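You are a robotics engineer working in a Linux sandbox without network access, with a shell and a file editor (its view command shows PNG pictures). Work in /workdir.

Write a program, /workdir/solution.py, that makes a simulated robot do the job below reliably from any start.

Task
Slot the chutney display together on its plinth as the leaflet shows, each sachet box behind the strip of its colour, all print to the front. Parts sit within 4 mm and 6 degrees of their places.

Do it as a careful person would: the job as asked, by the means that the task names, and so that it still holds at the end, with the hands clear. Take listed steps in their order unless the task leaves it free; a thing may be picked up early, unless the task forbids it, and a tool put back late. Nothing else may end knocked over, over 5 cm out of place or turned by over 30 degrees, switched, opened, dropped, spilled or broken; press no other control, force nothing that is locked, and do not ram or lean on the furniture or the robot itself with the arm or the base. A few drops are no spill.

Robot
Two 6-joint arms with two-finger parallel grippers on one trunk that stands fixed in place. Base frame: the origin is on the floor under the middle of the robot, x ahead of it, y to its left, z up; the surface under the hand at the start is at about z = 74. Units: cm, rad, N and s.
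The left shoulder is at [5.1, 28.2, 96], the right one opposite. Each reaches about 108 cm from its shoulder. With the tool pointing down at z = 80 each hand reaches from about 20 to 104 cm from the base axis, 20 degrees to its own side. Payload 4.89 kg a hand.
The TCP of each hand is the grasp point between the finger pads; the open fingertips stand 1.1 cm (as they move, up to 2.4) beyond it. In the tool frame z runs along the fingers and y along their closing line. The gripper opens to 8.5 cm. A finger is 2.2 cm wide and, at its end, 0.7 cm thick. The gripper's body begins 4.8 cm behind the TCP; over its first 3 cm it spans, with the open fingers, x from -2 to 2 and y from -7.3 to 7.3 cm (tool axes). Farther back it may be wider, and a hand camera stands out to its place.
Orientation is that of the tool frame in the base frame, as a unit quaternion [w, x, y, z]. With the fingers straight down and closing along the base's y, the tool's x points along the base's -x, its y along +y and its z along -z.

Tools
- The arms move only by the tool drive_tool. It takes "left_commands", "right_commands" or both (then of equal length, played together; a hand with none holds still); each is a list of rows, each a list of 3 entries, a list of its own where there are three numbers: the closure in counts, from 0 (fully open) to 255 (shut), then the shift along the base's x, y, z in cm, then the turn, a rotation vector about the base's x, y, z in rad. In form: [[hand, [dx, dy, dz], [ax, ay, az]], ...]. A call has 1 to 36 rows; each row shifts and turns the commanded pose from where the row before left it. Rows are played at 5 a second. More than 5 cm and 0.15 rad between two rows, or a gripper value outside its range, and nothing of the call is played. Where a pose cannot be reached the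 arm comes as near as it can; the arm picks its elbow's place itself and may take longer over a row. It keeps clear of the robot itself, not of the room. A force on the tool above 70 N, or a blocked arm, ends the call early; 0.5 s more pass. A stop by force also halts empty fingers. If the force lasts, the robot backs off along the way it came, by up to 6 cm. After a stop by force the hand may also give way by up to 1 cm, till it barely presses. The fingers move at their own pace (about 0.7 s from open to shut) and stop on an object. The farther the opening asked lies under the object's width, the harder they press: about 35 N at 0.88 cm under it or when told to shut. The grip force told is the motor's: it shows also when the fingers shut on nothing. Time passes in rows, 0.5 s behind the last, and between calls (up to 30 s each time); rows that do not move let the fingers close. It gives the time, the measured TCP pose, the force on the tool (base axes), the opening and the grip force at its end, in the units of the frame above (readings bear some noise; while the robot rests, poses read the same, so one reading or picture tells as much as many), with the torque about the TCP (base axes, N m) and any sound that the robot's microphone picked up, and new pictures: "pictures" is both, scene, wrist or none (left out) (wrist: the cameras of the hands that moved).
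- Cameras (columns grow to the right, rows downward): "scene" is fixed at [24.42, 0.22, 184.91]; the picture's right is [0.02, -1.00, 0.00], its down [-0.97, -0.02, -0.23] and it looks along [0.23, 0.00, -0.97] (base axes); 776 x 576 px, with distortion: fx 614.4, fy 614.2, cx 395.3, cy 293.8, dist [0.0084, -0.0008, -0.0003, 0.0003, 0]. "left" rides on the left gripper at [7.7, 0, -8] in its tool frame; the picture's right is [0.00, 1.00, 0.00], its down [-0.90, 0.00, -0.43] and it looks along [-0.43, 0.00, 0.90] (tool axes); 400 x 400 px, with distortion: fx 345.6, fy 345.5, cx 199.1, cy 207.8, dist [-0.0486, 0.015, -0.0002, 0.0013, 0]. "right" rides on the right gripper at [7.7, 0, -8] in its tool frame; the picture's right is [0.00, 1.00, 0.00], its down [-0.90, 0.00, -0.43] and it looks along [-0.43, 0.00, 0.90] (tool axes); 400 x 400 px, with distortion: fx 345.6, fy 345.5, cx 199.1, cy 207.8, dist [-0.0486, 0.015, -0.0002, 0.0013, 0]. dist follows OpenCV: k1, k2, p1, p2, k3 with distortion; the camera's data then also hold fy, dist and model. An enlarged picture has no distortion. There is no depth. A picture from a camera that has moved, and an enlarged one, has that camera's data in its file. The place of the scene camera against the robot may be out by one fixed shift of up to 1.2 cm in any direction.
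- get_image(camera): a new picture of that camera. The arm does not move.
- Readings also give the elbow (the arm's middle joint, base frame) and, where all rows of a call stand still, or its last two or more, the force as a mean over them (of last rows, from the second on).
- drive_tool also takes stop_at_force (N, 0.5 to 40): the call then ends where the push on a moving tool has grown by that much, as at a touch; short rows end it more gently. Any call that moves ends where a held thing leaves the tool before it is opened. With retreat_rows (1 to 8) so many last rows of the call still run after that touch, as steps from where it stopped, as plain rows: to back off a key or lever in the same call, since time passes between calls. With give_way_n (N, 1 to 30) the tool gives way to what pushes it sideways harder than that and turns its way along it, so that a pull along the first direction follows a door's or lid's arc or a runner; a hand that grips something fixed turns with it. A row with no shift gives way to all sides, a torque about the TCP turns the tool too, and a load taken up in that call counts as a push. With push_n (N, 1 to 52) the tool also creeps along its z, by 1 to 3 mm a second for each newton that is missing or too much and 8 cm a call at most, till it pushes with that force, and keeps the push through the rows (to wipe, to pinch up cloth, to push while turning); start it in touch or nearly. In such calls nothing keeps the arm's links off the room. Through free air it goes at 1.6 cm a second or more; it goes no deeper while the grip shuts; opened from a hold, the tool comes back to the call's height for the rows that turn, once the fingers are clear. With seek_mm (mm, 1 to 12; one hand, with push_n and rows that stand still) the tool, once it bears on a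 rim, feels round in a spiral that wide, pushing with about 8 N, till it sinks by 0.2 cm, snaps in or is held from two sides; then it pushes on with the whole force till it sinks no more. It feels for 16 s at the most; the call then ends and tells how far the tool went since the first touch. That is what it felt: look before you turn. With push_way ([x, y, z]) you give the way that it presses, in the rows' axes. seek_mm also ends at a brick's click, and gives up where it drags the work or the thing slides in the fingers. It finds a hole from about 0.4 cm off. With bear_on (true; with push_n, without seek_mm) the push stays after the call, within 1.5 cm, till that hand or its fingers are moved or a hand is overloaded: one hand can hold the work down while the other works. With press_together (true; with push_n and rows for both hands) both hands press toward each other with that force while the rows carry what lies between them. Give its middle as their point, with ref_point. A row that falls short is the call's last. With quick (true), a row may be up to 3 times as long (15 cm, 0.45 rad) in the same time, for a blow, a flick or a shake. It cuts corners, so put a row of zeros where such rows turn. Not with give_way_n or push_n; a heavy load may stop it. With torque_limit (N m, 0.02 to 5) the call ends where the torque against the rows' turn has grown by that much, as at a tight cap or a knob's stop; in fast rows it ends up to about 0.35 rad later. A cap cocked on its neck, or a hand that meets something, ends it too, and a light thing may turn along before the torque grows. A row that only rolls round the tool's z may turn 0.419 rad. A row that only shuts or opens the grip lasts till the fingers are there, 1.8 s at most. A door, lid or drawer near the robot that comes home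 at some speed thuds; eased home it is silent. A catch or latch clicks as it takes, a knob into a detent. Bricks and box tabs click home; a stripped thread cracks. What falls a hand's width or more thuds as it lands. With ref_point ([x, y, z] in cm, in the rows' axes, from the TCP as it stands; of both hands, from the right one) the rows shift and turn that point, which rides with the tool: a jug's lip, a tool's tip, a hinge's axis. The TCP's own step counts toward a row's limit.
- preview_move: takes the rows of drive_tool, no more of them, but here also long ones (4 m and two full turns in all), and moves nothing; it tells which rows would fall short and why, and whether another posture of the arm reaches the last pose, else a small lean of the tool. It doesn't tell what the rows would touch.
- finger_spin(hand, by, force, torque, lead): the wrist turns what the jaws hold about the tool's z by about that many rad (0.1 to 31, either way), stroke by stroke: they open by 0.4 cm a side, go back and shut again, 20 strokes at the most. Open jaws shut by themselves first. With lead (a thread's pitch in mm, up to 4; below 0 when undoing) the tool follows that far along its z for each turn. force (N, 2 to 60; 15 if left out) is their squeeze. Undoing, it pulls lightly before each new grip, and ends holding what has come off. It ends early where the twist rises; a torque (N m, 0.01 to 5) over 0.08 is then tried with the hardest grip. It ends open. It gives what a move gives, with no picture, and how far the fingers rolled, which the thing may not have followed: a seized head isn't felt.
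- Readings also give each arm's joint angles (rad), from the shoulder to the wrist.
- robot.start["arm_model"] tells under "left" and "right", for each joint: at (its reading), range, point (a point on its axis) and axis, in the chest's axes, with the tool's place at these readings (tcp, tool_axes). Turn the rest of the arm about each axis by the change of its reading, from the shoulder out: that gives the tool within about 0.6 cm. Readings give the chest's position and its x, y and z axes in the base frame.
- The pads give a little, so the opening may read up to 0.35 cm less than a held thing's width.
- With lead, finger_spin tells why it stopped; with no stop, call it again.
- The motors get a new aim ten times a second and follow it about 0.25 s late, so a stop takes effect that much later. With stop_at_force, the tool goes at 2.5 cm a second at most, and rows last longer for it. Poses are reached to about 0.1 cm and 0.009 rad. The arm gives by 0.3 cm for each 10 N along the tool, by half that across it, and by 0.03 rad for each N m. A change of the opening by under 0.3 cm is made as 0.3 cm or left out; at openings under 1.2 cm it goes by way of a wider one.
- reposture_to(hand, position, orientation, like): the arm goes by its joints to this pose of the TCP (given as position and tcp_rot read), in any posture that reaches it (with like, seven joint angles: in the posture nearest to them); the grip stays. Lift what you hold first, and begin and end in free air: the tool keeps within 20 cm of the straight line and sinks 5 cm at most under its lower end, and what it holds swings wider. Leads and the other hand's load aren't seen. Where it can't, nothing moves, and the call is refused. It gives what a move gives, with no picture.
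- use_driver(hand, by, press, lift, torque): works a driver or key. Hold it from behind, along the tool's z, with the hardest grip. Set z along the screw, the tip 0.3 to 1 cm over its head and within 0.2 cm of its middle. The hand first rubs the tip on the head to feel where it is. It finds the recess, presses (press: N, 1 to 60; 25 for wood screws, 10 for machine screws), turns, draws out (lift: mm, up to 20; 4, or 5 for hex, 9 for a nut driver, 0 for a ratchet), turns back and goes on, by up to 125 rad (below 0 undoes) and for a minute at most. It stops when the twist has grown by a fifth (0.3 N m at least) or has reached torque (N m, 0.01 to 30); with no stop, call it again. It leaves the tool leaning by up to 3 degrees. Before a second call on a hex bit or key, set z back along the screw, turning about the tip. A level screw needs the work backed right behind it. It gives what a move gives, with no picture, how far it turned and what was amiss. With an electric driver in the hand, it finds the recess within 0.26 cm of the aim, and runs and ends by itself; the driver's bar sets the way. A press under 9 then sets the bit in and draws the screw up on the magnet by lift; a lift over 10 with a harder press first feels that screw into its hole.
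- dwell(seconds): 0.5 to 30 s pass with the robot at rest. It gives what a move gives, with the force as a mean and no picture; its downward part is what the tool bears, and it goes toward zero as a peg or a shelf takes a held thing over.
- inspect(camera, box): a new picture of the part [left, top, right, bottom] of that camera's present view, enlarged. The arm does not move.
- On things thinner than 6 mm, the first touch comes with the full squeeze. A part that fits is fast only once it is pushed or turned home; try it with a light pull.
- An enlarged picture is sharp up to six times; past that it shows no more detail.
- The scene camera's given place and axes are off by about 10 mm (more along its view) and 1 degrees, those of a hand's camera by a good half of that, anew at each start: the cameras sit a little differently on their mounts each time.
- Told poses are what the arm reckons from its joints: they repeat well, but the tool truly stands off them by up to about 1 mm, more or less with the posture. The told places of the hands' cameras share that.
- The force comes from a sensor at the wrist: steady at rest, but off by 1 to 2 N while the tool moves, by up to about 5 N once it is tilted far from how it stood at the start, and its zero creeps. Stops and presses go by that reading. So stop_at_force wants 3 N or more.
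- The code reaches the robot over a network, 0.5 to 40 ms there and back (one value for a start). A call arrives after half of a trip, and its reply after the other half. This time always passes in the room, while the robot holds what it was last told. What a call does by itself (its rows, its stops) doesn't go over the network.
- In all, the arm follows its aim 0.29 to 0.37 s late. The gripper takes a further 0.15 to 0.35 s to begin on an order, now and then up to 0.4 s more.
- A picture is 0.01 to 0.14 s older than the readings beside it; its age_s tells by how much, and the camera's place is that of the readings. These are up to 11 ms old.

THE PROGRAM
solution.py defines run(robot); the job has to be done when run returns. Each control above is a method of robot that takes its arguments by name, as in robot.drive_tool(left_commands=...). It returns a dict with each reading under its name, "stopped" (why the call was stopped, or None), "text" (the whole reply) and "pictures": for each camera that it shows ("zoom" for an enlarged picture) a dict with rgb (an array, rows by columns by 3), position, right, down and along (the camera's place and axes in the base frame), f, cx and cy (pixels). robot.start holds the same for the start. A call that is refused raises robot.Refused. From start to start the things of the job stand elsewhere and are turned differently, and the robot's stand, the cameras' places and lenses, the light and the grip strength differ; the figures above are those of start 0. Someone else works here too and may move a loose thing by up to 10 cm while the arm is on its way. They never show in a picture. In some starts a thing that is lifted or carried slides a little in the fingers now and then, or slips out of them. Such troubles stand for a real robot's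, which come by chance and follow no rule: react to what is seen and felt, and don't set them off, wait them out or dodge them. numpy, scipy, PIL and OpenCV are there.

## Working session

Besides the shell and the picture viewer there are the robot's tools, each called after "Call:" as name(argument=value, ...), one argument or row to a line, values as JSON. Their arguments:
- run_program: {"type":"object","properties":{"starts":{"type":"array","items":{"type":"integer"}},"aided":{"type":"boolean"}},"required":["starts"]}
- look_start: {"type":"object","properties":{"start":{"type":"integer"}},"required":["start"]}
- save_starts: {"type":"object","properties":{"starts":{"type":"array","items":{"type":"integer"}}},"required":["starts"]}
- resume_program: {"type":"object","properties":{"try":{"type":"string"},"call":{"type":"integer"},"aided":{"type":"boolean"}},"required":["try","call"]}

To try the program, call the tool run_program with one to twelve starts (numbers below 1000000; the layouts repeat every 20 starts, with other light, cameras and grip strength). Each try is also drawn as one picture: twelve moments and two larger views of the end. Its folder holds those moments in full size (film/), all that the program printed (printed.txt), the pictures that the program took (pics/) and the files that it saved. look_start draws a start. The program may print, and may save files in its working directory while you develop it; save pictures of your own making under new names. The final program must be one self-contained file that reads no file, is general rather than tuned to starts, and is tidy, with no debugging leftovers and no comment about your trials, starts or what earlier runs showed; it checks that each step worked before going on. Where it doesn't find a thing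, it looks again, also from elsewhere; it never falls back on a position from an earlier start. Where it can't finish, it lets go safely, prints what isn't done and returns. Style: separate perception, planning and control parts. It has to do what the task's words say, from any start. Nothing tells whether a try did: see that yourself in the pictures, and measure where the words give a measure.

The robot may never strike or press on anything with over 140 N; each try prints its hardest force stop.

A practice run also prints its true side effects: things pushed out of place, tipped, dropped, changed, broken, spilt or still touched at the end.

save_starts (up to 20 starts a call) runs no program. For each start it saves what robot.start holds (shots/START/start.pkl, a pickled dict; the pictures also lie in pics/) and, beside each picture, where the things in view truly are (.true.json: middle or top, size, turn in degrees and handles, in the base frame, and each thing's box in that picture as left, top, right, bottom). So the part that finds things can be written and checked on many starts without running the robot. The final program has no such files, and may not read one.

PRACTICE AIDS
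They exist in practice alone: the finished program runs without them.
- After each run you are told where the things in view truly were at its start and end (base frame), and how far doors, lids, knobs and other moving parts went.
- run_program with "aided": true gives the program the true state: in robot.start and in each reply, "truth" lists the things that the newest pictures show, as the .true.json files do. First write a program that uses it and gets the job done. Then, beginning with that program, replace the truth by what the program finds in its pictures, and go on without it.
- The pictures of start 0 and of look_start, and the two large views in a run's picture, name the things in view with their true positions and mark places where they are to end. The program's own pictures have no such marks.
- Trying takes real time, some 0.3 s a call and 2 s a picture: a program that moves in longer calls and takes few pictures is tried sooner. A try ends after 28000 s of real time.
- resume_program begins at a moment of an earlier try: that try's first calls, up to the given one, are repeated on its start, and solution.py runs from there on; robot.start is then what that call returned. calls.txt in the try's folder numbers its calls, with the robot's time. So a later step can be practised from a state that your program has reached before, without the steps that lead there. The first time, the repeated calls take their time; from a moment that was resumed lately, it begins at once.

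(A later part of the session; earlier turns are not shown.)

```bash
cd /workdir && sed -n 318,472p src/60_job.py
```

```text
        obstacles = [other for other in self.scene if other is not body]
        for grasp in plan_grasps(part.kind, body, self.place_of(part), obstacles, arm.side):
            if self.reaches(arm, body, grasp):
                return grasp
        raise OutOfReach("no grasp of it has room and is in reach")

    def close_in(self, arm, body, grasp):
        """Brings the open fingers from just before the body to where they grip it."""
        log("grasp", show(body), "opening %.1f" % grasp.opening, "width %.1f" % grasp.width, grasp.tips, grasp.final, len(grasp.way), np.degrees(tool_angles(body.pose @ grasp.way[0])))  #DEV
        arm.set_opening(grasp.opening)
        arm.go([body.pose @ grasp.ready])
        if not arm.move([body.pose @ T for T in grasp.way], APPROACH, guard=6):
            raise Setback("the fingers touched something on their way in")

    def lift(self, arm, unloaded):
        """Lifts what has just been gripped clear of its holder. unloaded is the force from before the grip."""
        arm.check_load()
        gripped, axis = arm.aim, arm.load.origin[:3, 2]
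        free = arm.move([shifted(gripped, 3 * (axis if axis[2] > 0.99 else UP))], APPROACH, guard=12)
        log("lifted", free, arm.force - unloaded, arm.width)  #DEV
        mishap(self, arm, "lifted")  #DEV
        arm.check_load()
        if not free or (unloaded - arm.force)[2] > HEAVIEST_PART:
            arm.move([gripped], CREEP, guard=12)
            self.let_go(arm)
            raise Setback("it did not come free")

    def pick(self, arm, part, body):
        """Takes a part out of its holder."""
        wide = self.inspect(arm, body)
        grasp = self.grasp_for(arm, part, body)
        arm.set_opening(grasp.opening)
        self.travel(arm, [body.pose @ grasp.ready])
        wide.chain[0].loosen(OTHER_VIEW_PLAY)
        if body not in refit([wide, self.look(arm)], self.near(body), self.scene, (6, 4, 3, 2)):
            raise Setback("it was no longer where it had been seen")
        grasp = self.grasp_for(arm, part, body)
        self.close_in(arm, body, grasp)
        unloaded = arm.force
        arm.grip(part, grasp, upright(*body.pose[:3, 3], yaw_of(body.pose)))
        self.loose.remove(body)
        self.lift(arm, unloaded)

    def rescue_plan(self, stray, body):
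        """An arm and the best grasp in its reach for a stray part that lies like the body, or None."""
        grasps = plan_rescues(stray.part.kind, body, self.place_of(stray.part), self.site(stray.body), self.tried)
        for grasp in itertools.islice(grasps, 12):
            for arm in self.arms_for(body.centre):
                if self.reaches(arm, body, grasp):
                    return arm, grasp
        return None

    def push(self, stray):
        """Slides a stray part to where it can be gripped."""
        for start, end, moved in plan_pushes(stray.body, self.site(stray.body)):
            arms = [arm for arm in self.arms_for(moved.centre) if arm.can_reach(self.path_to(arm, start) + [end])]
            log("   push?", (end - start)[:3, 3], len(arms))  #DEV
            if arms and self.rescue_plan(stray, moved):
                arm = arms[0]
                arm.set_opening(0)
                self.descend(arm, start)
                stray.body, stray.views = moved, []
                arm.move([end], APPROACH, guard=6)
                log("pushed", arm.pose[:3, 3] - start[:3, 3], arm.force)  #DEV
                clear = shifted(arm.aim, unit((start - end)[:3, 3]))
                arm.move([clear, raised(clear, 6)], APPROACH, guard=8)
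                return
        raise Setback("it lies where it cannot be gripped")

    def rescue(self, part, stray):
        """Takes up a stray part. Returns the arm that then holds it from above."""
        for _ in range(3):
            for arm in (self.left, self.right):
                self.park(arm)
            plan = self.rescue_plan(stray, stray.body)
            if plan:
                break
            self.push(stray)
            self.seek(stray)
            if not stray.views:
                raise Setback("it was not found again")
        else:
            raise Setback("it could not be pushed to where it can be gripped")
        (arm, grasp), body = plan, stray.body
        self.tried.append(grasp)
        arm.set_opening(grasp.opening)
        self.descend(arm, body.pose @ grasp.ready)
        for view in stray.views:
            view.chain[0].loosen(OTHER_VIEW_PLAY)
        near = self.look(arm)
        matches = fit(stray.views + [near], [body], self.site(body).obstacles, (6, 4, 3, 2))
        dump("rescue", [near], matches); log("   support %.2f/%d" % support(matches, body, view=near), truth_error(self, body))  #DEV
        if coverage(near, body, self.scene) < 0.5:
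            raise Setback("it was no longer where it had been seen")
        self.close_in(arm, body, grasp)
        unloaded = arm.force
        arm.grip(part, grasp, stray.home)
        self.strays.remove(stray)
        self.lift(arm, unloaded)
        return arm if fit_to_set(grasp, self.place_of(part)) else self.hand_over(arm)

    def meeting(self, giver, taker):
        """The grasp by which the one hand takes the other's load, and the load's pose for that."""
        load = giver.load
        kind, tool = load.part.kind, inverse(load.in_hand)
        plans = plan_handovers(kind, load.grasp, tool, self.place_of(load.part), giver.side)
        for (grasp, T), spot in itertools.product(plans[:8], HANDOVER_SPOTS):
            goal = shifted(T, (*spot, self.floor + 1 - min(apply(T, kind.shape.corners)[:, 2].min(), -6)))
            if (giver.can_reach(up_and_over(giver.aim, goal @ tool))
                    and taker.can_reach([backed(goal @ grasp.ready, 6), goal @ grasp.grip])):
                return grasp, goal
        raise Setback("it could not be passed to the other hand")

    def hand_over(self, giver):
        """Passes the load to the other hand, which takes it by its top. Returns that arm."""
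        load, taker = giver.load, self.other(giver)
        self.park(taker)
        grasp, goal = self.meeting(giver, taker)
        log("handover", grasp.tips, goal[:3, 3], np.degrees(tool_angles(goal @ grasp.grip)), np.degrees(tool_angles(goal @ inverse(load.in_hand))))  #DEV
        self.carry(giver, goal)
        taker.set_opening(grasp.opening)
        taker.go([backed(goal @ grasp.ready, distance) for distance in (12, 6)])
        giver.check_load()
        own, other = self.look(giver), self.look(taker)
        load.body.chain[1].loosen(ANY_PLAY)
        follow_slide([own], load.body, self.scene)
        seen = Body(load.body.shape, load.body.colour, Joint(load.body.pose, HANDOVER_PLAY))
        matches = fit([other], [seen], self.scene, (10, 7, 5, 3, 2))
        dump("handover", [own, other], matches + [Matches(own, load.body, [], 2)]); log("   slide", pose6(load.body.chain[1].T), "seen", pose6(inverse(load.body.pose) @ seen.pose), "%.2f/%d" % support(matches, seen), truth_error(self, seen))  #DEV
        if taker.move([seen.pose @ grasp.ready, seen.pose @ grasp.grip], APPROACH, guard=6):
            taker.grip(load.part, grasp, load.home)
            if taker.holding:
                giver.release(farther=12)
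                self.park(giver)
                taker.check_load()
                return taker
            taker.release()
        taker.go([backed(taker.aim, 10)])
        self.park(taker)
        raise Setback("the other hand did not get hold of it")

    # ---- Carrying and putting back ----

    def carry(self, arm, goal):
        """Brings the arm's load over everything to this pose."""
        tool = goal @ inverse(arm.load.in_hand)
        corners = swept(apply(arm.load.in_hand, arm.load.body.shape.corners), arm.aim, tool)
        top = highest_near(arm.aim[:3, 3], tool[:3, 3], np.linalg.norm(corners[:, :2], axis=1).max() + 3, self.scene)
        lowest = min(corners[:, 2].min(), swept(hand_points(0), arm.aim, tool)[:, 2].min())
        far = np.linalg.norm((tool - arm.aim)[:2, 3]) > 2 or np.linalg.norm(difference(arm.aim, tool)[3:]) > 0.15
        path = route(arm.aim, tool, max(top + 2.5, self.table + 22) - lowest) if far else up_and_over(arm.aim, tool)
        mishap(self, arm, "carry", path)  #DEV
        arrived = arm.move(path[:2], CARRY)
        arm.check_load()
        if not arrived:
```

```bash
cd /workdir && cat src/40_planning.py src/50_control.py
```

```text
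# ======================================================================================
# Planning
# ======================================================================================

FULLY_OPEN = 8.53
POINTING_DOWN = pose(turn=(0, np.pi, 0))
CAMERA_PLACE = np.array([7.7, 0.0, -8.0])
CAMERA_SLANT = np.radians(25.5)  # between the camera's line of sight and the fingers
CAMERA = Shape([block((6.3, 10.5), (-2.0, 2.0), (-12.0, -6.8))], spacing=1.0)
HOVER = 1.5  # a part is lined up this far over where it first touches the display
MOST_HEADING, MOST_TILT = np.radians(160), np.radians(56)
DRIVE_STEP = np.array([0.1, 0.1, 0.1, np.radians(0.5)])  # of x, y, z and heading


def finger_reach(opening):
    """How far the fingertips stand beyond the TCP."""
    return np.interp(opening, (3.5, 4.6, 5.8, FULLY_OPEN), (2.4, 2.25, 2.0, 1.2))


@functools.lru_cache(maxsize=None)
def gripper_shape(opening):
    """The gripper in the tool frame."""
    pad, tip = opening / 2, finger_reach(opening)
    knuckle, level = min(6.4 + 0.3 * pad, 7.2), -6.0 - 0.6 * pad
    finger = np.array([(pad, tip), (pad + 0.65, tip), (pad + 0.7, tip - 0.55), (pad + 1.3, tip - 0.7),
                       (pad + 1.3, tip - 3.6), (pad, tip - 3.6)])
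    link = np.array([(pad, tip - 3.6), (pad + 1.3, tip - 3.6), (pad + 3.0, tip - 4.3), (knuckle, level),
                     (knuckle, level - 0.8), (3.5, -9.5), (0.4, -8.0)])
    prisms = [Prism(outline * (side, 1), 0, -half, half)
              for outline, half in ((finger, 1.1), (link, 1.95)) for side in (1, -1)]
    return Shape(prisms + [block((-2, 2), (-3, 3), (-7.5, -4.8)), block((-3.8, 3.8), (-4.3, 4.3), (-26, -7.5))])


def hand_shapes(opening):
    return gripper_shape(round(opening, 1)), CAMERA


def hand_points(opening):
    return np.vstack([shape.points for shape in hand_shapes(opening)])


def backed(T, distance):
    """The tool pose drawn back along the fingers."""
    return T @ pose((0, 0, -distance))


def tool_pose(position, heading=0.0, tilt=(0.0, 0.0)):
    """The tool pointing down with its camera looking along the heading, then tilted about a level axis."""
    return pose(position, (*tilt, 0)) @ upright(0, 0, 0, heading) @ POINTING_DOWN


def tool_angles(T):
    """The heading and the tilt of a tool pose, as one array."""
    axis = np.cross(-UP, T[:3, 2])
    tilt = axis / max(np.linalg.norm(axis), 1e-9) * np.arccos(np.clip(-T[2, 2], -1, 1))
    return np.r_[yaw_of(pose(turn=-tilt) @ T @ POINTING_DOWN), tilt[:2]]


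def workable(T):
    """Whether the wrist is well within its range at this tool pose."""
    heading, *tilt = tool_angles(T)
    return abs(heading) < MOST_HEADING and np.linalg.norm(tilt) < MOST_TILT


def viewpoint(target, heading, slant, distance, floor):
    """The tool pose whose camera looks at the target, slanted from the vertical along the heading.

    It stands farther off than the distance where the fingers would else be lower than the floor.
    """
    across = np.array([np.sin(heading), -np.cos(heading)])
    T = tool_pose((0, 0, 0), heading, across * (slant - CAMERA_SLANT))
    sight = np.array([np.sin(slant) * np.cos(heading), np.sin(slant) * np.sin(heading), -np.cos(slant)])
    from_camera = -T[:3, :3] @ CAMERA_PLACE
    distance = max(distance, (floor + 2 - target[2] - from_camera[2]) / np.cos(slant))
    return shifted(T, target - distance * sight + from_camera)


def inspection_poses(body, floor):
    """Tool poses that show a part's top and one of its long faces, best first."""
    heading = wrap(2 * yaw_of(body.pose) + np.pi) / 2
    choices = ((0, 22), (0, 16), (0, -20), (40, 25), (-40, 25), (90, 10), (-90, 10))
    return [viewpoint(body.centre, heading + np.radians(turn), np.radians(slant), 34, floor) for turn, slant in choices]


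def watching_poses(side, part, place, plinth_yaw, floor):
    """Tool poses from which the arm on this side sees a part go into its place, best first."""
    target = apply(place, part.kind.shape.centre * (1, 1, 0.6)) + 0.5 * part.kind.entry * UP
    slant = np.radians(58 if part.kind in (HEADERS, FLAGS) else 50)
    angles = (72, 85, 95) if part.kind is RIBS else (48, 60, 72, 85)
    return [viewpoint(target, plinth_yaw + np.pi / 2 - side * np.radians(angle), slant - steeper, distance, floor)
            for distance, steeper in ((42, 0), (48, 0), (38, 0.2)) for angle in angles]


def by_corner(shape, depth, play):
    """The poses, relative to its seat, by which a board goes into a groove hardly longer than itself.

    It goes in by one corner, well inside the groove, is slid up to the groove's end and only then is levelled.
    """
    corner, end = np.array([shape.lower[0], 0, 0]), -0.15 - play
    stages = ((0.25 + play, HOVER, 2.5), (0.25 + play, 0.5, 2.5), (0.25 + play, -0.55, 2.5), (end, -0.55, 2.5),
              (end, -0.55, 0), (0, -0.1 - depth, 0))
    return [pose(corner + (x, 0, depth + z), (0, -np.radians(tip), 0)) @ pose(-corner) for x, z, tip in stages]


def way_in(kind):
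    """The poses, relative to its place, by which a part goes in: from where it hovers to just below its seat.

    A tread comes down well in front of the next step and is then moved back.
    """
    if kind is RIBS:
        return by_corner(RIB, kind.entry, 0.0)
    front = -0.6 if kind is TREADS else 0
    return [pose((0, y, z)) for y, z in ((front, kind.entry + HOVER), (0, kind.entry + 0.5), (0, -0.1))]


def way_home(kind):
    """The same for the holder in which the part came."""
    if kind in (STRIPS, HEADERS):
        return by_corner(kind.shape, STAND_TOP - kind.rest, 0.1)
    return [pose((0, 0, z)) for z in (kind.sunk + HOVER, kind.sunk + 0.5, 0)]


def highest_near(start, end, radius, obstacles):
    """The highest point of the obstacles within a radius of a level path."""
    way = end[:2] - start[:2]
    highest = -np.inf
    for body in obstacles:
        points = apply(body.pose, body.shape.points)
        share = np.clip((points[:, :2] - start[:2]) @ way / max(way @ way, 1e-9), 0, 1)
        near = np.linalg.norm(points[:, :2] - start[:2] - share[:, None] * way, axis=1) < radius
        highest = points[near, 2].max(initial=highest)
    return highest


def route(start, goal, height):
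    """Poses that lead up to the height, across at no less than that, and down to the goal."""
    return [raised(T, max(height - T[2, 3], 0)) for T in (start, goal)] + [goal]


def up_and_over(start, goal):
    """The route that makes its level move at the height of its higher end."""
    return route(start, goal, max(start[2, 3], goal[2, 3]))


def whole_steps(start, goal):
    """The tool pose nearest to the goal whose position and heading lie whole steps of the drive from the start's."""
    a, b = (np.r_[T[:3, 3], tool_angles(T)] for T in (start, goal))
    b[:4] = a[:4] + np.round((b - a)[:4] / DRIVE_STEP) * DRIVE_STEP
    return tool_pose(b[:3], b[3], b[4:])


def steps_between(start, goal, pace, turn):
    """Tool poses from start to goal, at most `pace` and `turn` apart; the heading never passes the wrist's limit."""
    a, b = (np.r_[T[:3, 3], tool_angles(T)] for T in (start, goal))
    count = int(np.ceil(max(np.linalg.norm((b - a)[:3]) / pace, np.linalg.norm((b - a)[3:]) / turn) - 1e-6))
    return [tool_pose(p[:3], p[3], p[4:]) for p in np.linspace(a, b, count + 1)[1:]]


def swept(points, start, goal):
    """Where points given in the tool frame lie, from the TCP, while the tool turns from one pose to the other."""
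    return np.vstack([points @ T[:3, :3].T for T in [start, goal] + steps_between(start, goal, np.inf, 0.3)])


# ======================================================================================
# Control
# ======================================================================================

TRAVEL, CARRY, APPROACH, CREEP = 4.5, 3.0, 0.5, 0.25  # cm a row
COUNTS_PER_CM = 255 / FULLY_OPEN
MOST_ROWS = 36


class Setback(Exception):
    """A step did not work out."""


class OutOfReach(Setback):
    """An arm cannot get to where a step needs it."""


@dataclass
class Load:
    """A part in the hand."""
    part: Part
    body: Body          # rides with the tool
    grasp: Grasp
    origin: np.ndarray  # where it was gripped
    home: np.ndarray    # where it stood in its holder

    @property
    def in_hand(self):
        return chain_pose(self.body.chain[1:])


class Arm:
    """One arm with its gripper and its camera. Both arms share the dict of readings."""

    def __init__(self, robot, readings, name):
        self.robot, self.readings, self.name = robot, readings, name
        self.side = 1 if name == "left" else -1
        self.aim = self.pose
        self.closure = 0
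        self.load, self.lost_hold = None, False
        self.mount = Joint(np.eye(4))
        self.tint = None
        self.first_view = View(robot.start["pictures"][name], self.mount)
        self.first_pose = self.pose

    @property
    def pose(self):
        w, x, y, z = self.readings[f"{self.name}_tcp_rot"]
        return pose(self.readings[f"{self.name}_position"], Rotation.from_quat([x, y, z, w]).as_rotvec())

    @property
    def width(self):
        return self.readings[f"{self.name}_width"]

    @property
    def force(self):
        return np.array(self.readings[f"{self.name}_contact_force"])

    @property
    def holding(self):
        """Whether the fingers press on something as wide as the load."""
        width = self.load.grasp.width
        pressing = self.readings[f"{self.name}_grip_force"] > 2 and not self.lost_hold
        return pressing and -min(0.3, 0.6 * width) < self.width - width < 0.3

    def check_load(self):
        """Takes the load's body along to where the tool is, and makes sure that it is still held."""
        self.load.body.chain[0].T = self.pose
        if not self.holding:
            raise Setback("it slipped out of the fingers")

    def grip(self, part, grasp, home):
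        """Shuts the fingers on a part, which becomes the load."""
        self.set_opening(grasp.width - part.kind.squeeze)
        body = held(part, self.pose, inverse(grasp.grip))
        self.load = Load(part, body, grasp, body.pose, home)
        log("gripped", self.width, self.readings[f"{self.name}_grip_force"], self.force)  #DEV

    def release(self, farther=3.0):
        """Opens the fingers a little and draws them back off the load."""
        load, self.load = self.load, None
        self.set_opening(max(load.grasp.width, self.width) + load.part.kind.slack)
        self.move([backed(self.aim, load.grasp.depth + farther)], APPROACH, guard=8)

    def carrying(self, in_hand, goal):
        """The tool pose that brings a held part's foot to the goal's with no further turn."""
        return shifted(self.aim, (goal - self.pose @ in_hand)[:3, 3])

    def _rows(self, goals, pace, turn):
        rows, last = [], self.aim
        for goal in goals:
            for step in steps_between(last, whole_steps(last, goal), pace, turn):
                rows.append([self.closure, (step - last)[:3, 3].tolist(), turn_of(step @ inverse(last)).tolist()])
                last = step
        return rows, last

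    def _still(self, count):
        return [[self.closure, [0, 0, 0], [0, 0, 0]]] * count

    def _play(self, rows, **options):
        for first in range(0, len(rows), MOST_ROWS):
            try:
                reply = self.robot.drive_tool(**{f"{self.name}_commands": rows[first:first + MOST_ROWS]}, **options)
            except self.robot.Refused as refusal:
                raise Setback(f"a move was refused ({refusal})")
            self.readings.update(reply)
            if reply["stopped"]:
                self.lost_hold |= "left the tool" in reply["stopped"]
                log(self.name, "stopped:", reply["stopped"][:70], reply[f"{self.name}_position"], reply[f"{self.name}_contact_force"], self.width)  #DEV
                return False
        return True

    def can_reach(self, goals):
        rows, _ = self._rows(goals, pace=60, turn=0.8)
        return not rows or "short" not in self.robot.preview_move(**{f"{self.name}_commands": rows})["text"]

    def move(self, goals, pace=TRAVEL, guard=None):
        """Goes through the poses, stopping at a touch of `guard` N. Returns whether it got to the last."""
        rows, last = self._rows(goals, pace, turn=0.12)
        if not rows:
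            return True
        finished = self._play(rows + self._still(2), **({"stop_at_force": guard} if guard else {}))
        miss = difference(last, self.pose)
        shift, turn = np.linalg.norm(miss[:3]), np.linalg.norm(miss[3:])
        # The tilt is carried on from the command, so that the drive's rounding of it does not add up.
        sent, reached = tool_angles(last), tool_angles(self.pose)
        log("   tilt", np.degrees(sent - reached), finished)  #DEV
        tilt = sent[1:] if np.linalg.norm((sent - reached)[1:]) < DRIVE_STEP[3] else reached[1:]
        self.aim = tool_pose(self.pose[:3, 3], reached[0], tilt)
        return finished and shift < 0.6 and turn < 0.03

    def feel_in(self, force):
        """Presses down and feels round in a small spiral for the opening."""
        self._play(self._still(2), push_n=force, push_way=[0, 0, -1], seek_mm=3)
        log("feel", self.readings["text"][:self.readings["text"].find("time")][:300].replace("\n", " "), self.pose[:3, 3] - self.aim[:3, 3])  #DEV
        self.aim = pose(self.pose[:3, 3]) @ pose(turn=turn_of(self.aim))

    def go(self, goals, pace=TRAVEL):
        """A move through free air, which has to arrive."""
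        if not self.move(goals, pace):
            raise Setback(f"the {self.name} arm did not get where it was sent")

    def set_opening(self, opening):
        closure = int(np.clip(round((FULLY_OPEN - opening) * COUNTS_PER_CM), 0, 255))
        if closure != self.closure:
            self.closure, self.lost_hold = closure, False
            self._play(self._still(2))

    def wait(self, seconds):
        self.readings.update(self.robot.dwell(seconds=seconds))

    def outline(self):
        """The gripper as a body that may hide things."""
        return Body(gripper_shape(round(max(self.width, 0), 1)), None, Joint(self.pose))

    def picture(self, points=None):
        """A new picture, enlarged on the points if these fill only a part of it."""
        if points is not None:
            pixels = self.first_view.project(apply(self.first_pose @ inverse(self.pose), points))
            size = self.first_view.size
            half = max(np.ptp(pixels, axis=0).max() / 2 + 18, 70)
            if half < 0.43 * size.min():
                middle = np.clip((pixels.min(0) + pixels.max(0)) / 2, half, size - half)
                box = [int(value) for value in np.r_[middle - half, middle + half]]
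                return truth_note(self.robot.inspect(camera=self.name, box=box))["pictures"]["zoom"]  #DEV
                return self.robot.inspect(camera=self.name, box=box)["pictures"]["zoom"]
        return truth_note(self.robot.get_image(camera=self.name))["pictures"][self.name]  #DEV
        return self.robot.get_image(camera=self.name)["pictures"][self.name]
```

```bash
cd /workdir && cat src/45_grasps.py
```

```text
# ---- Grasps ----

SHIFTS = (0, 2.2, -2.2)  # of a grip along the part
SHALLOW_BITE, DEEP_BITE = 1.4, 3.0
REGRASP_COST = 2.0
FINGERTIP = 0.7  # its thickness

# Where a part that lies on its face can be gripped across: points between the pads, closing direction, width.
CROSSWISE = {
    RIBS: ([(-8.6, 0, 2.95)], UP, 5.9),
    STRIPS: ([(x, 0, 3.0) for x in (-9.2, -4.5, 4.5, 9.2)], UP, 6.0),
    BOXES: ([(x, 0, 2.8) for x in (-5, -2.2, 2.2, 5)], UP, 5.6),
    FLAGS: ([(0, 0, z) for z in (7, 9, 11)], np.array([1.0, 0, 0]), 0.8),
}


@dataclass(frozen=True, eq=False)
class Grasp:
    """A way to take a part. Its poses are the tool's, in the part's frame."""
    way: list         # by which the open fingers come to the part as it lies
    grip: np.ndarray  # once the part is held
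    width: float      # of the part between the pads
    opening: float    # of the fingers on their way
    depth: float      # how far the part stands up between them
    cost: float       # how much worse it is than the plainest grasp
    final: bool       # whether the part can be set into its place so

    @property
    def ready(self):
        return backed(self.way[0], self.depth + 2.5)

    @property
    def tips(self):
        return apply(self.grip, finger_reach(self.width) * UP)


def pinch(tips, along, across, width):
    """The tool pose with its fingertips at a point, pointing along one direction and closing across the other."""
    return pose_from_axes(tips - finger_reach(width) * along, np.cross(across, along), across, along)


def grasps_from_above(kind, shifts=(0,), lift=0.0):
    """The usual grasps, with the camera over either end. For tight rows there are narrower ones too."""
    ways = [(kind.width + 2.2, 0, 0)]  # opening, step aside, lean about the part's length
    if kind is BOXES:
        ways = [(3.9, 0, 0)] + [(3.3, aside, 0) for aside in (0, -0.1, 0.1)]
    elif kind is TREADS:
        ways = [(5.9, 0, 0)] + [(5.4, 0, lean) for lean in (0, 0.1, -0.1)]
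    x, y, z = np.add(kind.grip, lift * UP)
    depth = (STEP_HEIGHTS[-1] + BOARD if kind is RIBS else kind.shape.upper[2]) - z
    for rank, (opening, aside, lean) in enumerate(ways):
        for shift, end in itertools.product((0,) if kind is FLAGS else shifts, (1, -1)):
            tips = pose((shift + (x * end if x < 0 else x), y, z), (lean, 0, 0))
            grip = tips @ pinch(np.zeros(3), -UP, (0, -end, 0), kind.width)
            yield Grasp([shifted(grip, (0, aside, 0))], grip, kind.width, opening, depth,
                        0.1 * (rank + abs(shift)), True)


def grasps_by_faces(shape):
    """Grasps of a flat part by its two faces, from all round its outline."""
    size = shape.upper - shape.lower
    normal, width = np.eye(3)[size.argmin()], size.min()
    for angle, offset in itertools.product(np.arange(8) * np.pi / 4, (0, 2.2, -2.2, 4.5, -4.5, 7, -7, 9, -9)):
        along = Rotation.from_rotvec(angle * normal).apply((1, 0, 0))
        beside = np.cross(normal, along)
        line = shape.centre + offset * beside + np.arange(-16, 16, 0.1)[:, None] * along
        line = line[shape.distance(line) < 0.05]
        for bite, side in itertools.product((DEEP_BITE, SHALLOW_BITE) if len(line) else (), (1, -1)):
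            tips = line[0] + bite * along
            pad = np.array([tips - a * along + b * beside for a in (0.1, 0.6, 1.1) for b in (-0.9, -0.3, 0.3, 0.9)])
            if np.mean(shape.distance(pad) < 0.05) > 0.7:
                grip = pinch(tips, along, side * normal, width)
                cost = 0.06 * np.linalg.norm(tips - shape.centre) + 0.2 * (DEEP_BITE - bite)
                for extra in (2.0, 1.1):
                    yield Grasp([grip], grip, width, width + extra, bite, cost + 0.3 * (2.0 - extra), False)


def grasps_by_edges(kind):
    """Grasps across a part's breadth, from over either face."""
    points, across, width = CROSSWISE[kind]
    length = np.cross((0, 1, 0), across)
    leans = (0, 0.15, -0.15, 0.3, -0.3) if kind in (RIBS, STRIPS) else (0,)
    for point, face, side, beyond, lean in itertools.product(points, (1, -1), (1, -1), (1.05, 0.25, 0.1), leans):
        along = np.array([0.0, face, 0.0])
        grip = pose(point, lean * length) @ pinch(beyond * along, along, side * across, width)
        cost = 0.06 * np.linalg.norm(point - kind.shape.centre) + 2 * abs(lean) + 0.1 / (0.1 + beyond)
        yield Grasp([grip], grip, width, width + 1.4, beyond + kind.shape.thickness / 2, cost, False)


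def scoops(shape, grasp):
    """Variants of a shallow grasp by the faces for a board that lies too flat for it.

    The fingers come in steeper than the board lies. The lower one raises the near edge till both are in line.
    """
    along, across = grasp.grip[:3, 2], grasp.grip[:3, 1]
    for top, slant in itertools.product((1, -1), np.radians((20, 35, 45, 55))):
        near = grasp.tips - grasp.depth * along - top * across * BOARD / 2
        far = near + along * ((shape.points - near) @ along).max()
        arc = [pose(far, angle * top * np.cross(across, along)) @ pose(-far) for angle in np.linspace(0, slant, 6)]
        opening = (BOARD + grasp.depth * np.sin(slant)) / np.cos(slant) + 1
        last = arc[-1] @ grasp.grip @ pose((0, top * (opening - BOARD) / 2, 0))
        way = [shifted(last, apply(T, near) - apply(arc[-1], near)) for T in arc]
        yield Grasp([way[0] @ pose((0, -0.3 * top, 0))] + way, grasp.grip, BOARD, opening, grasp.depth,
                    grasp.cost + 0.5 + 1.5 * slant, along[2] < -0.99 and abs(near[0]) < 2.5)


@functools.lru_cache(maxsize=None)
def all_grasps(kind):
    """The grasps of a part that lies any way up. What a tread lies on is not known, so the tips stay above that."""
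    shape = kind.shape
    grasps = list(grasps_from_above(kind, SHIFTS, -kind.grip[2] if kind is TREADS else 0.0))
    by_faces = [] if kind is FLAGS else list(grasps_by_faces(shape))
    for grasp in by_faces:
        plain = grasp.depth == SHALLOW_BITE and grasp.opening > 2 and np.abs(grasp.grip[:3, 2]).max() > 0.99
        if plain and kind in (STRIPS, HEADERS):
            grasps += scoops(shape, grasp)
    return grasps + by_faces + (list(grasps_by_edges(kind)) if kind in CROSSWISE else [])


def gaps(tool, opening, obstacles):
    """Yields how far the hand is from each obstacle."""
    for body, shape in itertools.product(obstacles, hand_shapes(opening)):
        yield gap(shape, tool, body.shape, body.pose)


def plan_grasps(kind, body, place, obstacles, side):
    """Ways for the arm on this side to take a stored body and set it at the place, best first.

    Of those with room enough, the plainest comes first, with the camera away from the other arm.
    """
    rated = []
    for grasp in grasps_from_above(kind):
        tool, set_down = body.pose @ grasp.way[0], place @ grasp.grip
        room = min(gaps(tool, grasp.opening, obstacles), default=np.inf)
        if room > 0.05 and workable(tool) and workable(set_down):
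            rated.append(((-min(room, 0.3), grasp.cost, side * set_down[1, 0] < -0.5), grasp))
    return [grasp for _, grasp in sorted(rated, key=lambda entry: entry[0])]


def crowds(board, strip):
    """Whether a taller board leaves the hand no room to take the strip."""
    grasp = next(grasps_from_above(STRIPS))
    return min(gaps(strip.pose @ grasp.grip, grasp.opening, [board])) < 0.3


class Site:
    """The room in which a hand works: over the table, among known bodies and round the kit as it first stood.

    Other things may stand beside the kit, and a wall behind it.
    """

    def __init__(self, table, extent, obstacles):
        self.table, (self.lower, self.upper), self.obstacles = table, extent, obstacles

    def overstep(self, tool, opening):
        """How far the low part of the hand reaches out beside the kit; infinite where the wrist leans out behind it."""
        if backed(tool, 30)[0, 3] > max(tool[0, 3] + 6, self.upper[0]):
            return np.inf
        points = apply(tool, hand_points(opening))
        low = points[points[:, 2] < self.table + 22, 1]
        return np.maximum(self.lower[1] - 3 - low, low - self.upper[1] - 3).max(initial=0)

    def clear(self, tools, opening, margin, further=()):
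        """Whether the hand keeps the margin at all these poses, from some further bodies too."""
        points = hand_points(opening)
        return all(apply(tool, points)[:, 2].min() > self.table + margin
                   and all(room > margin for room in gaps(tool, opening, [*further, *self.obstacles]))
                   for tool in tools)

    def allows(self, grasp, body, margin):
        """Whether the hand can come down to the body for this grasp, and shut."""
        way, ready = [body.pose @ T for T in grasp.way], body.pose @ grasp.ready
        coming = [way[0], backed(way[0], 1.5), ready] + [raised(ready, height) for height in (4, 9, 15)]
        return (self.clear(coming, grasp.opening, margin, [body]) and self.clear(way[2::2], grasp.opening, margin)
                and self.clear([backed(way[-1], 0.2)], grasp.width, 0.1))


def plan_rescues(kind, body, place, site, failed):
    """Yields grasps that have room by a body that lies any way up, best first. Failed ones count against their like."""
    rated = []
    for grasp in all_grasps(kind):
        tool = body.pose @ grasp.way[0]
        if workable(tool):
            cost = (grasp.cost + np.linalg.norm(tool_angles(tool)[1:]) + 0.25 * site.overstep(tool, grasp.opening)
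                    + REGRASP_COST * (not fit_to_set(grasp, place))
                    + sum(np.linalg.norm(grasp.tips - other.tips) < 3 for other in failed))
            rated += [(cost, 0.35, grasp), (cost + 0.7, 0.08, grasp)]
    for cost, margin, grasp in sorted(rated, key=lambda entry: entry[0]):
        if cost < 12 and site.allows(grasp, body, margin):
            if fit_to_set(grasp, place) or any(plan_handovers(kind, grasp, grasp.grip, place, side) for side in (1, -1)):
                yield grasp


def fit_to_set(grasp, place):
    return grasp.final and workable(place @ grasp.grip)


def plan_handovers(kind, grasp, tool, place, side):
    """Ways to pass on a part that the hand on this side holds with the tool at this pose in the part's frame.

    Each is the other hand's grasp, and the part's pose about the middle between the hands. These slant in
    from their own sides. The best comes first.
    """
    rated = []
    hand = [Body(shape, None, Joint(tool)) for shape in hand_shapes(grasp.width + 1.5)]
    for taking in grasps_from_above(kind, SHIFTS):
        grip = taking.grip
        if taking.opening > kind.width + 1 and fit_to_set(taking, place) and 0.85 > tool[:3, 2] @ grip[:3, 2] > -0.37:
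            room = min(min(gaps(backed(grip, distance), taking.opening, hand)) for distance in (0, 4))
            up = -unit(tool[:3, 2] + grip[:3, 2])
            left = side * unit(grip[:3, 2] - tool[:3, 2])
            middle = pose_from_axes((tool + grip)[:3, 3] / 2, np.cross(left, up), left, up)
            for turn in (0, 0.45, -0.45):
                T = upright(0, 0, 0, turn) @ inverse(middle)
                if room > 0.8 and workable(T @ tool) and workable(T @ grip):
                    rated.append((taking.cost + abs(turn) - 0.3 * min(room, 2.5), taking, T))
    return [entry[1:] for entry in sorted(rated, key=lambda entry: entry[0])]


def plan_pushes(body, site):
    """Yields ways to slide a body along with the shut fingers, the shortest first.

    Each is the tool's poses at the start and at the end, and the body as it then lies.
    """
    shape, T = body.shape, body.pose
    level = [unit(axis * (1, 1, 0)) for axis in T[:3, :3].T if abs(axis[2]) < 0.2]
    points = apply(T, shape.points)
    bottom = points[:, 2].min()
    under = np.array([[*body.centre[:2], bottom - 0.6]])

    def buried(spots):
        return sum((other.shape.distance(apply(inverse(other.pose), spots)) == 0).sum() for other in site.obstacles)

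    for distance, axis, sign in itertools.product((3, 4.5, 6.5, 9, 12), level, (1, -1)):
        way = sign * axis
        rubs = [buried(points + step * way + 0.25 * UP) for step in np.arange(0, distance + 0.1, 0.5)]
        if max(rubs) > rubs[0] + 2 or buried(under + (distance + 1.5) * way) < buried(under):
            continue
        line = body.centre - np.arange(0, 15, 0.05)[:, None] * way
        tips = line[shape.distance(apply(inverse(T), line)) < 0.05][-1] - FINGERTIP * way
        tips[2] = max(bottom + 0.2, body.centre[2] - 1)
        touch = next(tool for tool in (pinch(tips, -UP, side * way, 0) for side in (1, -1))
                     if abs(tool_angles(tool)[0]) <= np.pi / 2 + 0.3)
        start, middle, end = (shifted(touch, share * way) for share in (-1.8, distance / 2, distance))
        if site.clear([raised(start, 8), start], 0, 0.1, [body]) and site.clear([touch, middle, end], 0, 0.1):
            yield start, end, Body(shape, body.colour, Joint(shifted(T, distance * way)))
```

```bash
cd /workdir && sed -n 1,330p src/30_perception.py
```

```text
# ======================================================================================
# Perception
# ======================================================================================

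# Ranges of hue (degrees) and saturation, once the table top is balanced to grey.
COLOURS = {
    "maroon": (-6, 18, 0.26, 0.56),
    "red": (-4, 14, 0.50, 1.1),
    "orange": (17, 30, 0.57, 1.1),
    "gold": (35, 52, 0.58, 1.1),
    "yellow": (43, 60, 0.66, 1.1),
    "green": (72, 155, 0.20, 1.1),
    "purple": (275, 345, 0.15, 1.1),
    "cream": (22, 62, 0.085, 0.27),
    "wood": (24, 44, 0.26, 0.58),
}
MIN_CONTRAST = 0.06
PIXEL_NOISE = 0.8


def table_tint(rgb):
    """The commonest nearly grey colour in a picture of the table."""
    pixels = rgb[::4, ::4].reshape(-1, 3) + 1.0
    pixels = pixels[(pixels.min(1) > 40) & (pixels.max(1) < 250)]
    chroma = np.log(pixels / pixels[:, [1]])
    middle = np.array([-0.05, 0.0, 0.1])
    for radius in (0.25, 0.15, 0.1, 0.07):
        distance = np.linalg.norm(chroma - middle, axis=1)
        middle = np.median(chroma[distance <= max(radius, np.percentile(distance, 5))], axis=0)
    return np.exp(middle)


def colour_likeness(hsv, colour):
    hue_from, hue_to, sat_from, sat_to = COLOURS[colour]
    hue, saturation, value = cv2.split(hsv)
    hue_off = np.abs((hue - (hue_from + hue_to) / 2 + 180) % 360 - 180) - (hue_to - hue_from) / 2
    sat_off = np.maximum((sat_from - saturation) / (0.3 * sat_from), (saturation - sat_to) / 0.1)
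    return np.clip(0.5 - hue_off / 8, 0, 1) * np.clip(0.5 - sat_off, 0, 1) * np.clip(value / 8 - 1, 0, 1)


def sample(image, pixels):
    """The image's values at an array (rows, columns, 2) of pixels."""
    pixels = pixels.astype(np.float32)
    return cv2.remap(image, pixels[..., 0], pixels[..., 1], cv2.INTER_CUBIC, borderMode=cv2.BORDER_REPLICATE)


def disc(radius):
    return cv2.getStructuringElement(cv2.MORPH_ELLIPSE, (2 * radius + 1,) * 2)


class Joint:
    """One link in a chain of poses. With a spread (3 shifts, 3 turns) a fit may change it."""

    def __init__(self, T, spread=None):
        self.T = T.copy()
        self.loosen(spread)

    def loosen(self, spread):
        """Takes the present value as what is expected, give or take the spread."""
        self.prior = self.T.copy()
        self.spread = None if spread is None else np.maximum(np.array(spread, float), 1e-5)


def chain_pose(chain):
    T = np.eye(4)
    for joint in chain:
        T = T @ joint.T
    return T


class Body:
    """A shape of one colour at the end of a chain of poses. A holder may hide its foot."""

    def __init__(self, shape, colour, *chain, sunk=0.0):
        self.shape, self.colour, self.chain = shape, colour, chain
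        self.exposed = shape.points[:, 2] > sunk if sunk else np.ones(len(shape.points), bool)

    @property
    def pose(self):
        return chain_pose(self.chain)

    @property
    def centre(self):
        return apply(self.pose, self.shape.centre)

    @property
    def corners(self):
        return apply(self.pose, self.shape.corners)


class View:
    """A picture of a hand camera. Its chain is the told pose and the error of the mount.

    The screens are the robot's own parts that may stand in the picture. Without a tint, the
    camera's colour cast is taken from the picture itself.
    """

    def __init__(self, picture, mount, screens=(), tint=None):
        self.focal = np.array([picture["f"], picture.get("fy", picture["f"])])
        self.middle = np.array([picture["cx"], picture["cy"]])
        self.lens = np.array([[self.focal[0], 0, self.middle[0]], [0, self.focal[1], self.middle[1]], [0, 0, 1]])
        told = pose_from_axes(*(picture[key] for key in ("position", "right", "down", "along")))
        self.chain = (Joint(pose(told[:3, 3], turn_of(told))), mount)
        self.screens = list(screens)
        self.tint = table_tint(picture["rgb"]) if tint is None else tint
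        image = cv2.GaussianBlur(picture["rgb"].astype(np.float32), (0, 0), 0.6) / np.float32(self.tint)
        self.size = np.array(image.shape[1::-1])
        if "dist" in picture:
            maps = cv2.initUndistortRectifyMap(self.lens, np.array(picture["dist"], float), None, self.lens,
                                               image.shape[1::-1], cv2.CV_32FC1)
            image = np.maximum(sample(image, np.dstack(maps)), 0)
        self.image = image
        self.hsv = cv2.cvtColor(cv2.GaussianBlur(image, (0, 0), 0.7), cv2.COLOR_RGB2HSV)
        self._likeness = {}

    @property
    def pose(self):
        return chain_pose(self.chain)

    @property
    def eye(self):
        return self.pose[:3, 3]

    def project(self, points):
        """Pixels of points in the base frame."""
        local = apply(inverse(self.pose), points)
        return self.middle + self.focal * local[..., :2] / np.maximum(local[..., 2:], 0.1)

    def cast(self, pixels, height):
        """The points at this height that the pixels show."""
        rays = np.column_stack([(pixels - self.middle) / self.focal, np.ones(len(pixels))]) @ self.pose[:3, :3].T
        return self.eye + rays * (height - self.eye[2]) / np.minimum(rays[:, 2:], -0.05)

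    def frames(self, pixels, margin=3):
        return np.all((pixels > margin) & (pixels < self.size - 1 - margin), axis=-1)

    def sees(self, points, bodies=()):
        """Which points are in the picture with neither a gripper nor one of the bodies before them."""
        seen = self.frames(self.project(points))
        for body in list(bodies) + self.screens:
            if seen.any():
                back = inverse(body.pose)
                seen[seen] = ~body.shape.hides(apply(back, points[seen]), apply(back, self.eye))
        return seen

    def likeness(self, colour):
        """How well each pixel fits the colour, from 0 to 1."""
        if colour not in self._likeness:
            self._likeness[colour] = colour_likeness(self.hsv, colour)
        return self._likeness[colour]


def facing_edges(shape, eye, focal, reach=0.5):
    """Which edge points face an eye given in the shape's frame, and which of them are on the outline."""
    to_eye = eye - shape.points
    distance = np.linalg.norm(to_eye, axis=1)
    to_eye /= distance[:, None]
    facing = np.column_stack([(normal * to_eye).sum(1) for normal in (shape.first, shape.second)])
    outline = facing.min(1) <= 0
    keep = (facing.max(1) > 0) & (np.abs((shape.tangents * to_eye).sum(1)) < 0.96)
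    # A crease is left out where the outline lies within a search's reach of it, in pixels.
    return keep & (outline | (facing.min(1) * shape.thickness * focal / distance > reach + 1)), outline


class Matches:
    """A body's visible edge points in one view, each paired with an edge found in the picture."""

    STEP = 0.5

    def __init__(self, view, body, scene, reach):
        self.view, self.body = view, body
        shape, T = body.shape, body.pose
        points = apply(T, shape.points)
        keep, outline = facing_edges(shape, apply(inverse(T), view.eye), view.focal[0], reach)
        keep &= body.exposed
        keep[keep] = view.sees(points[keep], [body] + [other for other in scene if other is not body])
        self.count = int(keep.sum())
        self.local = shape.points[keep]
        self.found = np.zeros(self.count, bool)
        self.pixels = view.project(points[keep])
        along, outward = (view.project(apply(T, self.local + 0.05 * way[keep])) - self.pixels
                          for way in (shape.tangents, shape.first + shape.second))
        along /= np.maximum(np.linalg.norm(along, axis=1, keepdims=True), 1e-9)
        self.normals = along[:, ::-1] * (1, -1)
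        self.normals[(self.normals * outward).sum(1) < 0] *= -1
        if self.count:
            self._find_edges(along, outline[keep, None], shape.painted[keep, None], reach)

    def _find_edges(self, along, outline, painted, reach):
        offsets = np.arange(-reach - 1.5, reach + 1.6, self.STEP)
        line = self.pixels[:, None] + offsets[:, None] * self.normals[:, None]
        profile = np.mean([sample(self.view.image, line + k * along[:, None]) for k in (-1.2, 0, 1.2)], axis=0)
        change = profile[:, 4:] - profile[:, :-4]
        slope = np.linalg.norm(change, axis=2) / (profile.mean(axis=(1, 2))[:, None] + 30)
        before, peak, after = slope[:, :-2], slope[:, 1:-1], slope[:, 2:]
        offsets, line = offsets[3:-3], line[:, 3:-3]
        inside, outside = (np.clip(sample(self.view.likeness(self.body.colour), line + k * self.normals[:, None]), 0, 1)
                           for k in (-2.2, 2.2))
        possible = ~painted | (np.where(outline, inside, np.maximum(inside, outside)) > 0.15)
        typical = np.where(outline, inside * (1 - outside), np.minimum(inside, outside))
        merit = peak / (peak + 0.2) * (0.5 + typical) * np.exp(-(offsets / reach) ** 2)
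        merit *= possible & (peak >= before) & (peak > after) & (peak > MIN_CONTRAST)
        best = merit.argmax(1)
        at = np.arange(self.count), best
        self.found = merit[at] > 0
        bend = np.minimum(before[at] - 2 * peak[at] + after[at], -1e-9)
        offset = offsets[best] + self.STEP * np.clip((before[at] - after[at]) / (2 * bend), -0.5, 0.5)
        self.pixels = self.pixels + offset[:, None] * self.normals
        self.trust = np.where(self.found, peak[at] / (peak[at] + 0.1), 0)

    def misfit(self, points=None):
        """How many pixels each edge point lies off its edge."""
        points = apply(self.body.pose, self.local) if points is None else points
        return ((self.view.project(points) - self.pixels) * self.normals).sum(1)

    @property
    def hits(self):
        pixels_per_cm = self.view.focal[0] / np.linalg.norm(apply(self.body.pose, self.local) - self.view.eye, axis=1)
        return int((self.found & (np.abs(self.misfit()) < np.maximum(1.2, 0.07 * pixels_per_cm))).sum())

    def equations(self, columns, scale):
        """Normal equations for the free joints, with outliers weighed down."""
        points = apply(self.body.pose, self.local)
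        misfit = self.misfit(points)
        slope = np.column_stack([(self.misfit(points + 0.01 * e) - misfit) / 0.01 for e in np.eye(3)])
        J = np.zeros((self.count, 6 * len(columns)))
        for chain, sign in ((self.body.chain, 1), (self.view.chain, -1)):
            for k, joint in enumerate(chain):
                if joint in columns:
                    F = chain_pose(chain[:k + 1])
                    turning = np.cross(points - F[:3, 3], slope)
                    J[:, columns[joint]] += sign * np.hstack([slope @ F[:3, :3], turning @ F[:3, :3]])
        weight = self.trust / (1 + (misfit / scale) ** 2) ** 2 / PIXEL_NOISE ** 2
        return J.T @ (J * weight[:, None]), J.T @ (misfit * weight)


def fit(views, bodies, scene=(), reaches=(4, 3, 2, 2), only=None):
    """Moves all free joints, or only the one, so that the bodies' edges lie on those in the views.

    Each round looks for edges within its reach, in pixels. The scene holds further bodies that
    may hide them. Returns the last round's matches.
    """
    chains = [thing.chain for thing in list(views) + list(bodies)]
    free = dict.fromkeys(joint for chain in chains for joint in chain
                         if joint.spread is not None and only in (None, joint))
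    columns = {joint: slice(6 * k, 6 * k + 6) for k, joint in enumerate(free)}
    scene = list(dict.fromkeys(list(bodies) + list(scene)))
    for reach in reaches:
        matches = [Matches(view, body, scene, reach) for view in views for body in bodies]
        for _ in range(3 if free else 0):
            H = np.diag(np.concatenate([joint.spread ** -2 for joint in free]))
            g = H @ np.concatenate([difference(joint.prior, joint.T) for joint in free])
            for match in matches:
                if match.count:
                    dH, dg = match.equations(columns, 0.6 * reach)
                    H, g = H + dH, g + dg
            step = -np.linalg.solve(H, g)
            for joint, column in columns.items():
                joint.T = joint.T @ pose(*step[column].reshape(2, 3))
    return matches


def support(matches, *bodies, view=None):
    """The share of the bodies' visible edge points that lie on edges, and their number."""
    own = [match for match in matches if match.body in bodies and view in (None, match.view)]
    hits = sum(match.hits for match in own)
    return hits / max(1, sum(match.count for match in own)), hits


def follow_slide(views, body, scene):
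    """Fits a body that may have slid or turned on the second joint of its chain. The first view shows it best."""
    joint, start = body.chain[1], body.chain[1].T
    results = []
    for turn in (None, 0, 0.2, -0.2, 0.45, -0.45):
        joint.T = start @ pose(turn=(0, turn or 0, 0))
        if turn is not None:
            fit(views[:1], [body], scene, (22, 16, 12, 9), only=joint)
            fit(views, [body], scene, (14, 10), only=joint)
        matches = fit(views, [body], scene, (7, 5, 3, 2), only=joint)
        results.append((support(matches, body)[0], joint.T))
        if results[-1][0] > 0.85:
            break
    if len(results) > 1: log("   hypotheses", np.array([r[0] for r in results]))  #DEV
    joint.T = max(results, key=lambda result: result[0])[1]


def fit_with_display(views, body, display, scene):
    """Fits the display and a body by it, first each alone and then both together."""
    fit(views, display, scene + [body], (7, 5, 3))
    follow_slide(views, body, scene)
    return fit(views, display + [body], scene, (4, 3, 2, 2))


def edge_maps(view, colour, slack):
    """For 8 directions, how near each pixel is to an edge of that direction beside the colour."""
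    image = np.log(cv2.GaussianBlur(view.image, (0, 0), 0.8) + 25)
    gx, gy = (cv2.Sobel(image, cv2.CV_32F, *order) / 8 for order in ((1, 0), (0, 1)))
    xx, yy, xy = (gx * gx).sum(2), (gy * gy).sum(2), (gx * gy).sum(2)
    direction = np.arctan2(2 * xy, xx - yy) / 2
    strength = np.clip(np.sqrt(xx + yy) / 0.05 - 0.3, 0, 1) * cv2.dilate(view.likeness(colour), disc(3))
    maps = []
    for k in range(8):
        response = cv2.GaussianBlur(strength * np.cos(direction - k * np.pi / 8) ** 12, (0, 0), 1.0)
        graded = (cv2.dilate(response, disc(slack)) + cv2.dilate(response, disc(slack // 2))) / 2
        maps.append(np.pad(graded, 1))
    return np.array(maps, np.float32)


def candidates(view, pattern, slack=5, count=8):
    """Likely poses of a body that lies like the pattern, anywhere and turned any way."""
    shape, colour, rest = pattern.shape, pattern.colour, pattern.pose
    anchor = apply(rest, shape.anchor)
    mask = cv2.morphologyEx((view.likeness(colour) > 0.4).astype(np.uint8), cv2.MORPH_OPEN, disc(1))
    spots = view.cast(np.argwhere(cv2.dilate(mask, disc(2))[::2, ::2])[:, ::-1] * 2.0, anchor[2])
    pitch = 0.12 * slack
    spots = np.unique(np.round(spots[:, :2] / pitch), axis=0) * pitch
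    spots = spots[np.linalg.norm(spots - view.eye[:2], axis=1) < 55]
    maps = edge_maps(view, colour, slack)
    camera = view.lens @ inverse(view.pose)[:3]
    tiles = np.floor(spots / 10)
    found = []
    for tile in np.unique(tiles, axis=0):
        group = spots[(tiles == tile).all(1)]
        middle = group.mean(0)
        moves = ((group - middle) @ camera[:, :2].T).astype(np.float32)
        for yaw in np.arange(-np.pi, np.pi, 0.014 * slack):
            T = upright(*middle, 0, yaw) @ shifted(rest, (-anchor[0], -anchor[1], 0))
            keep = facing_edges(shape, apply(inverse(T), view.eye), view.focal[0])[0]
```

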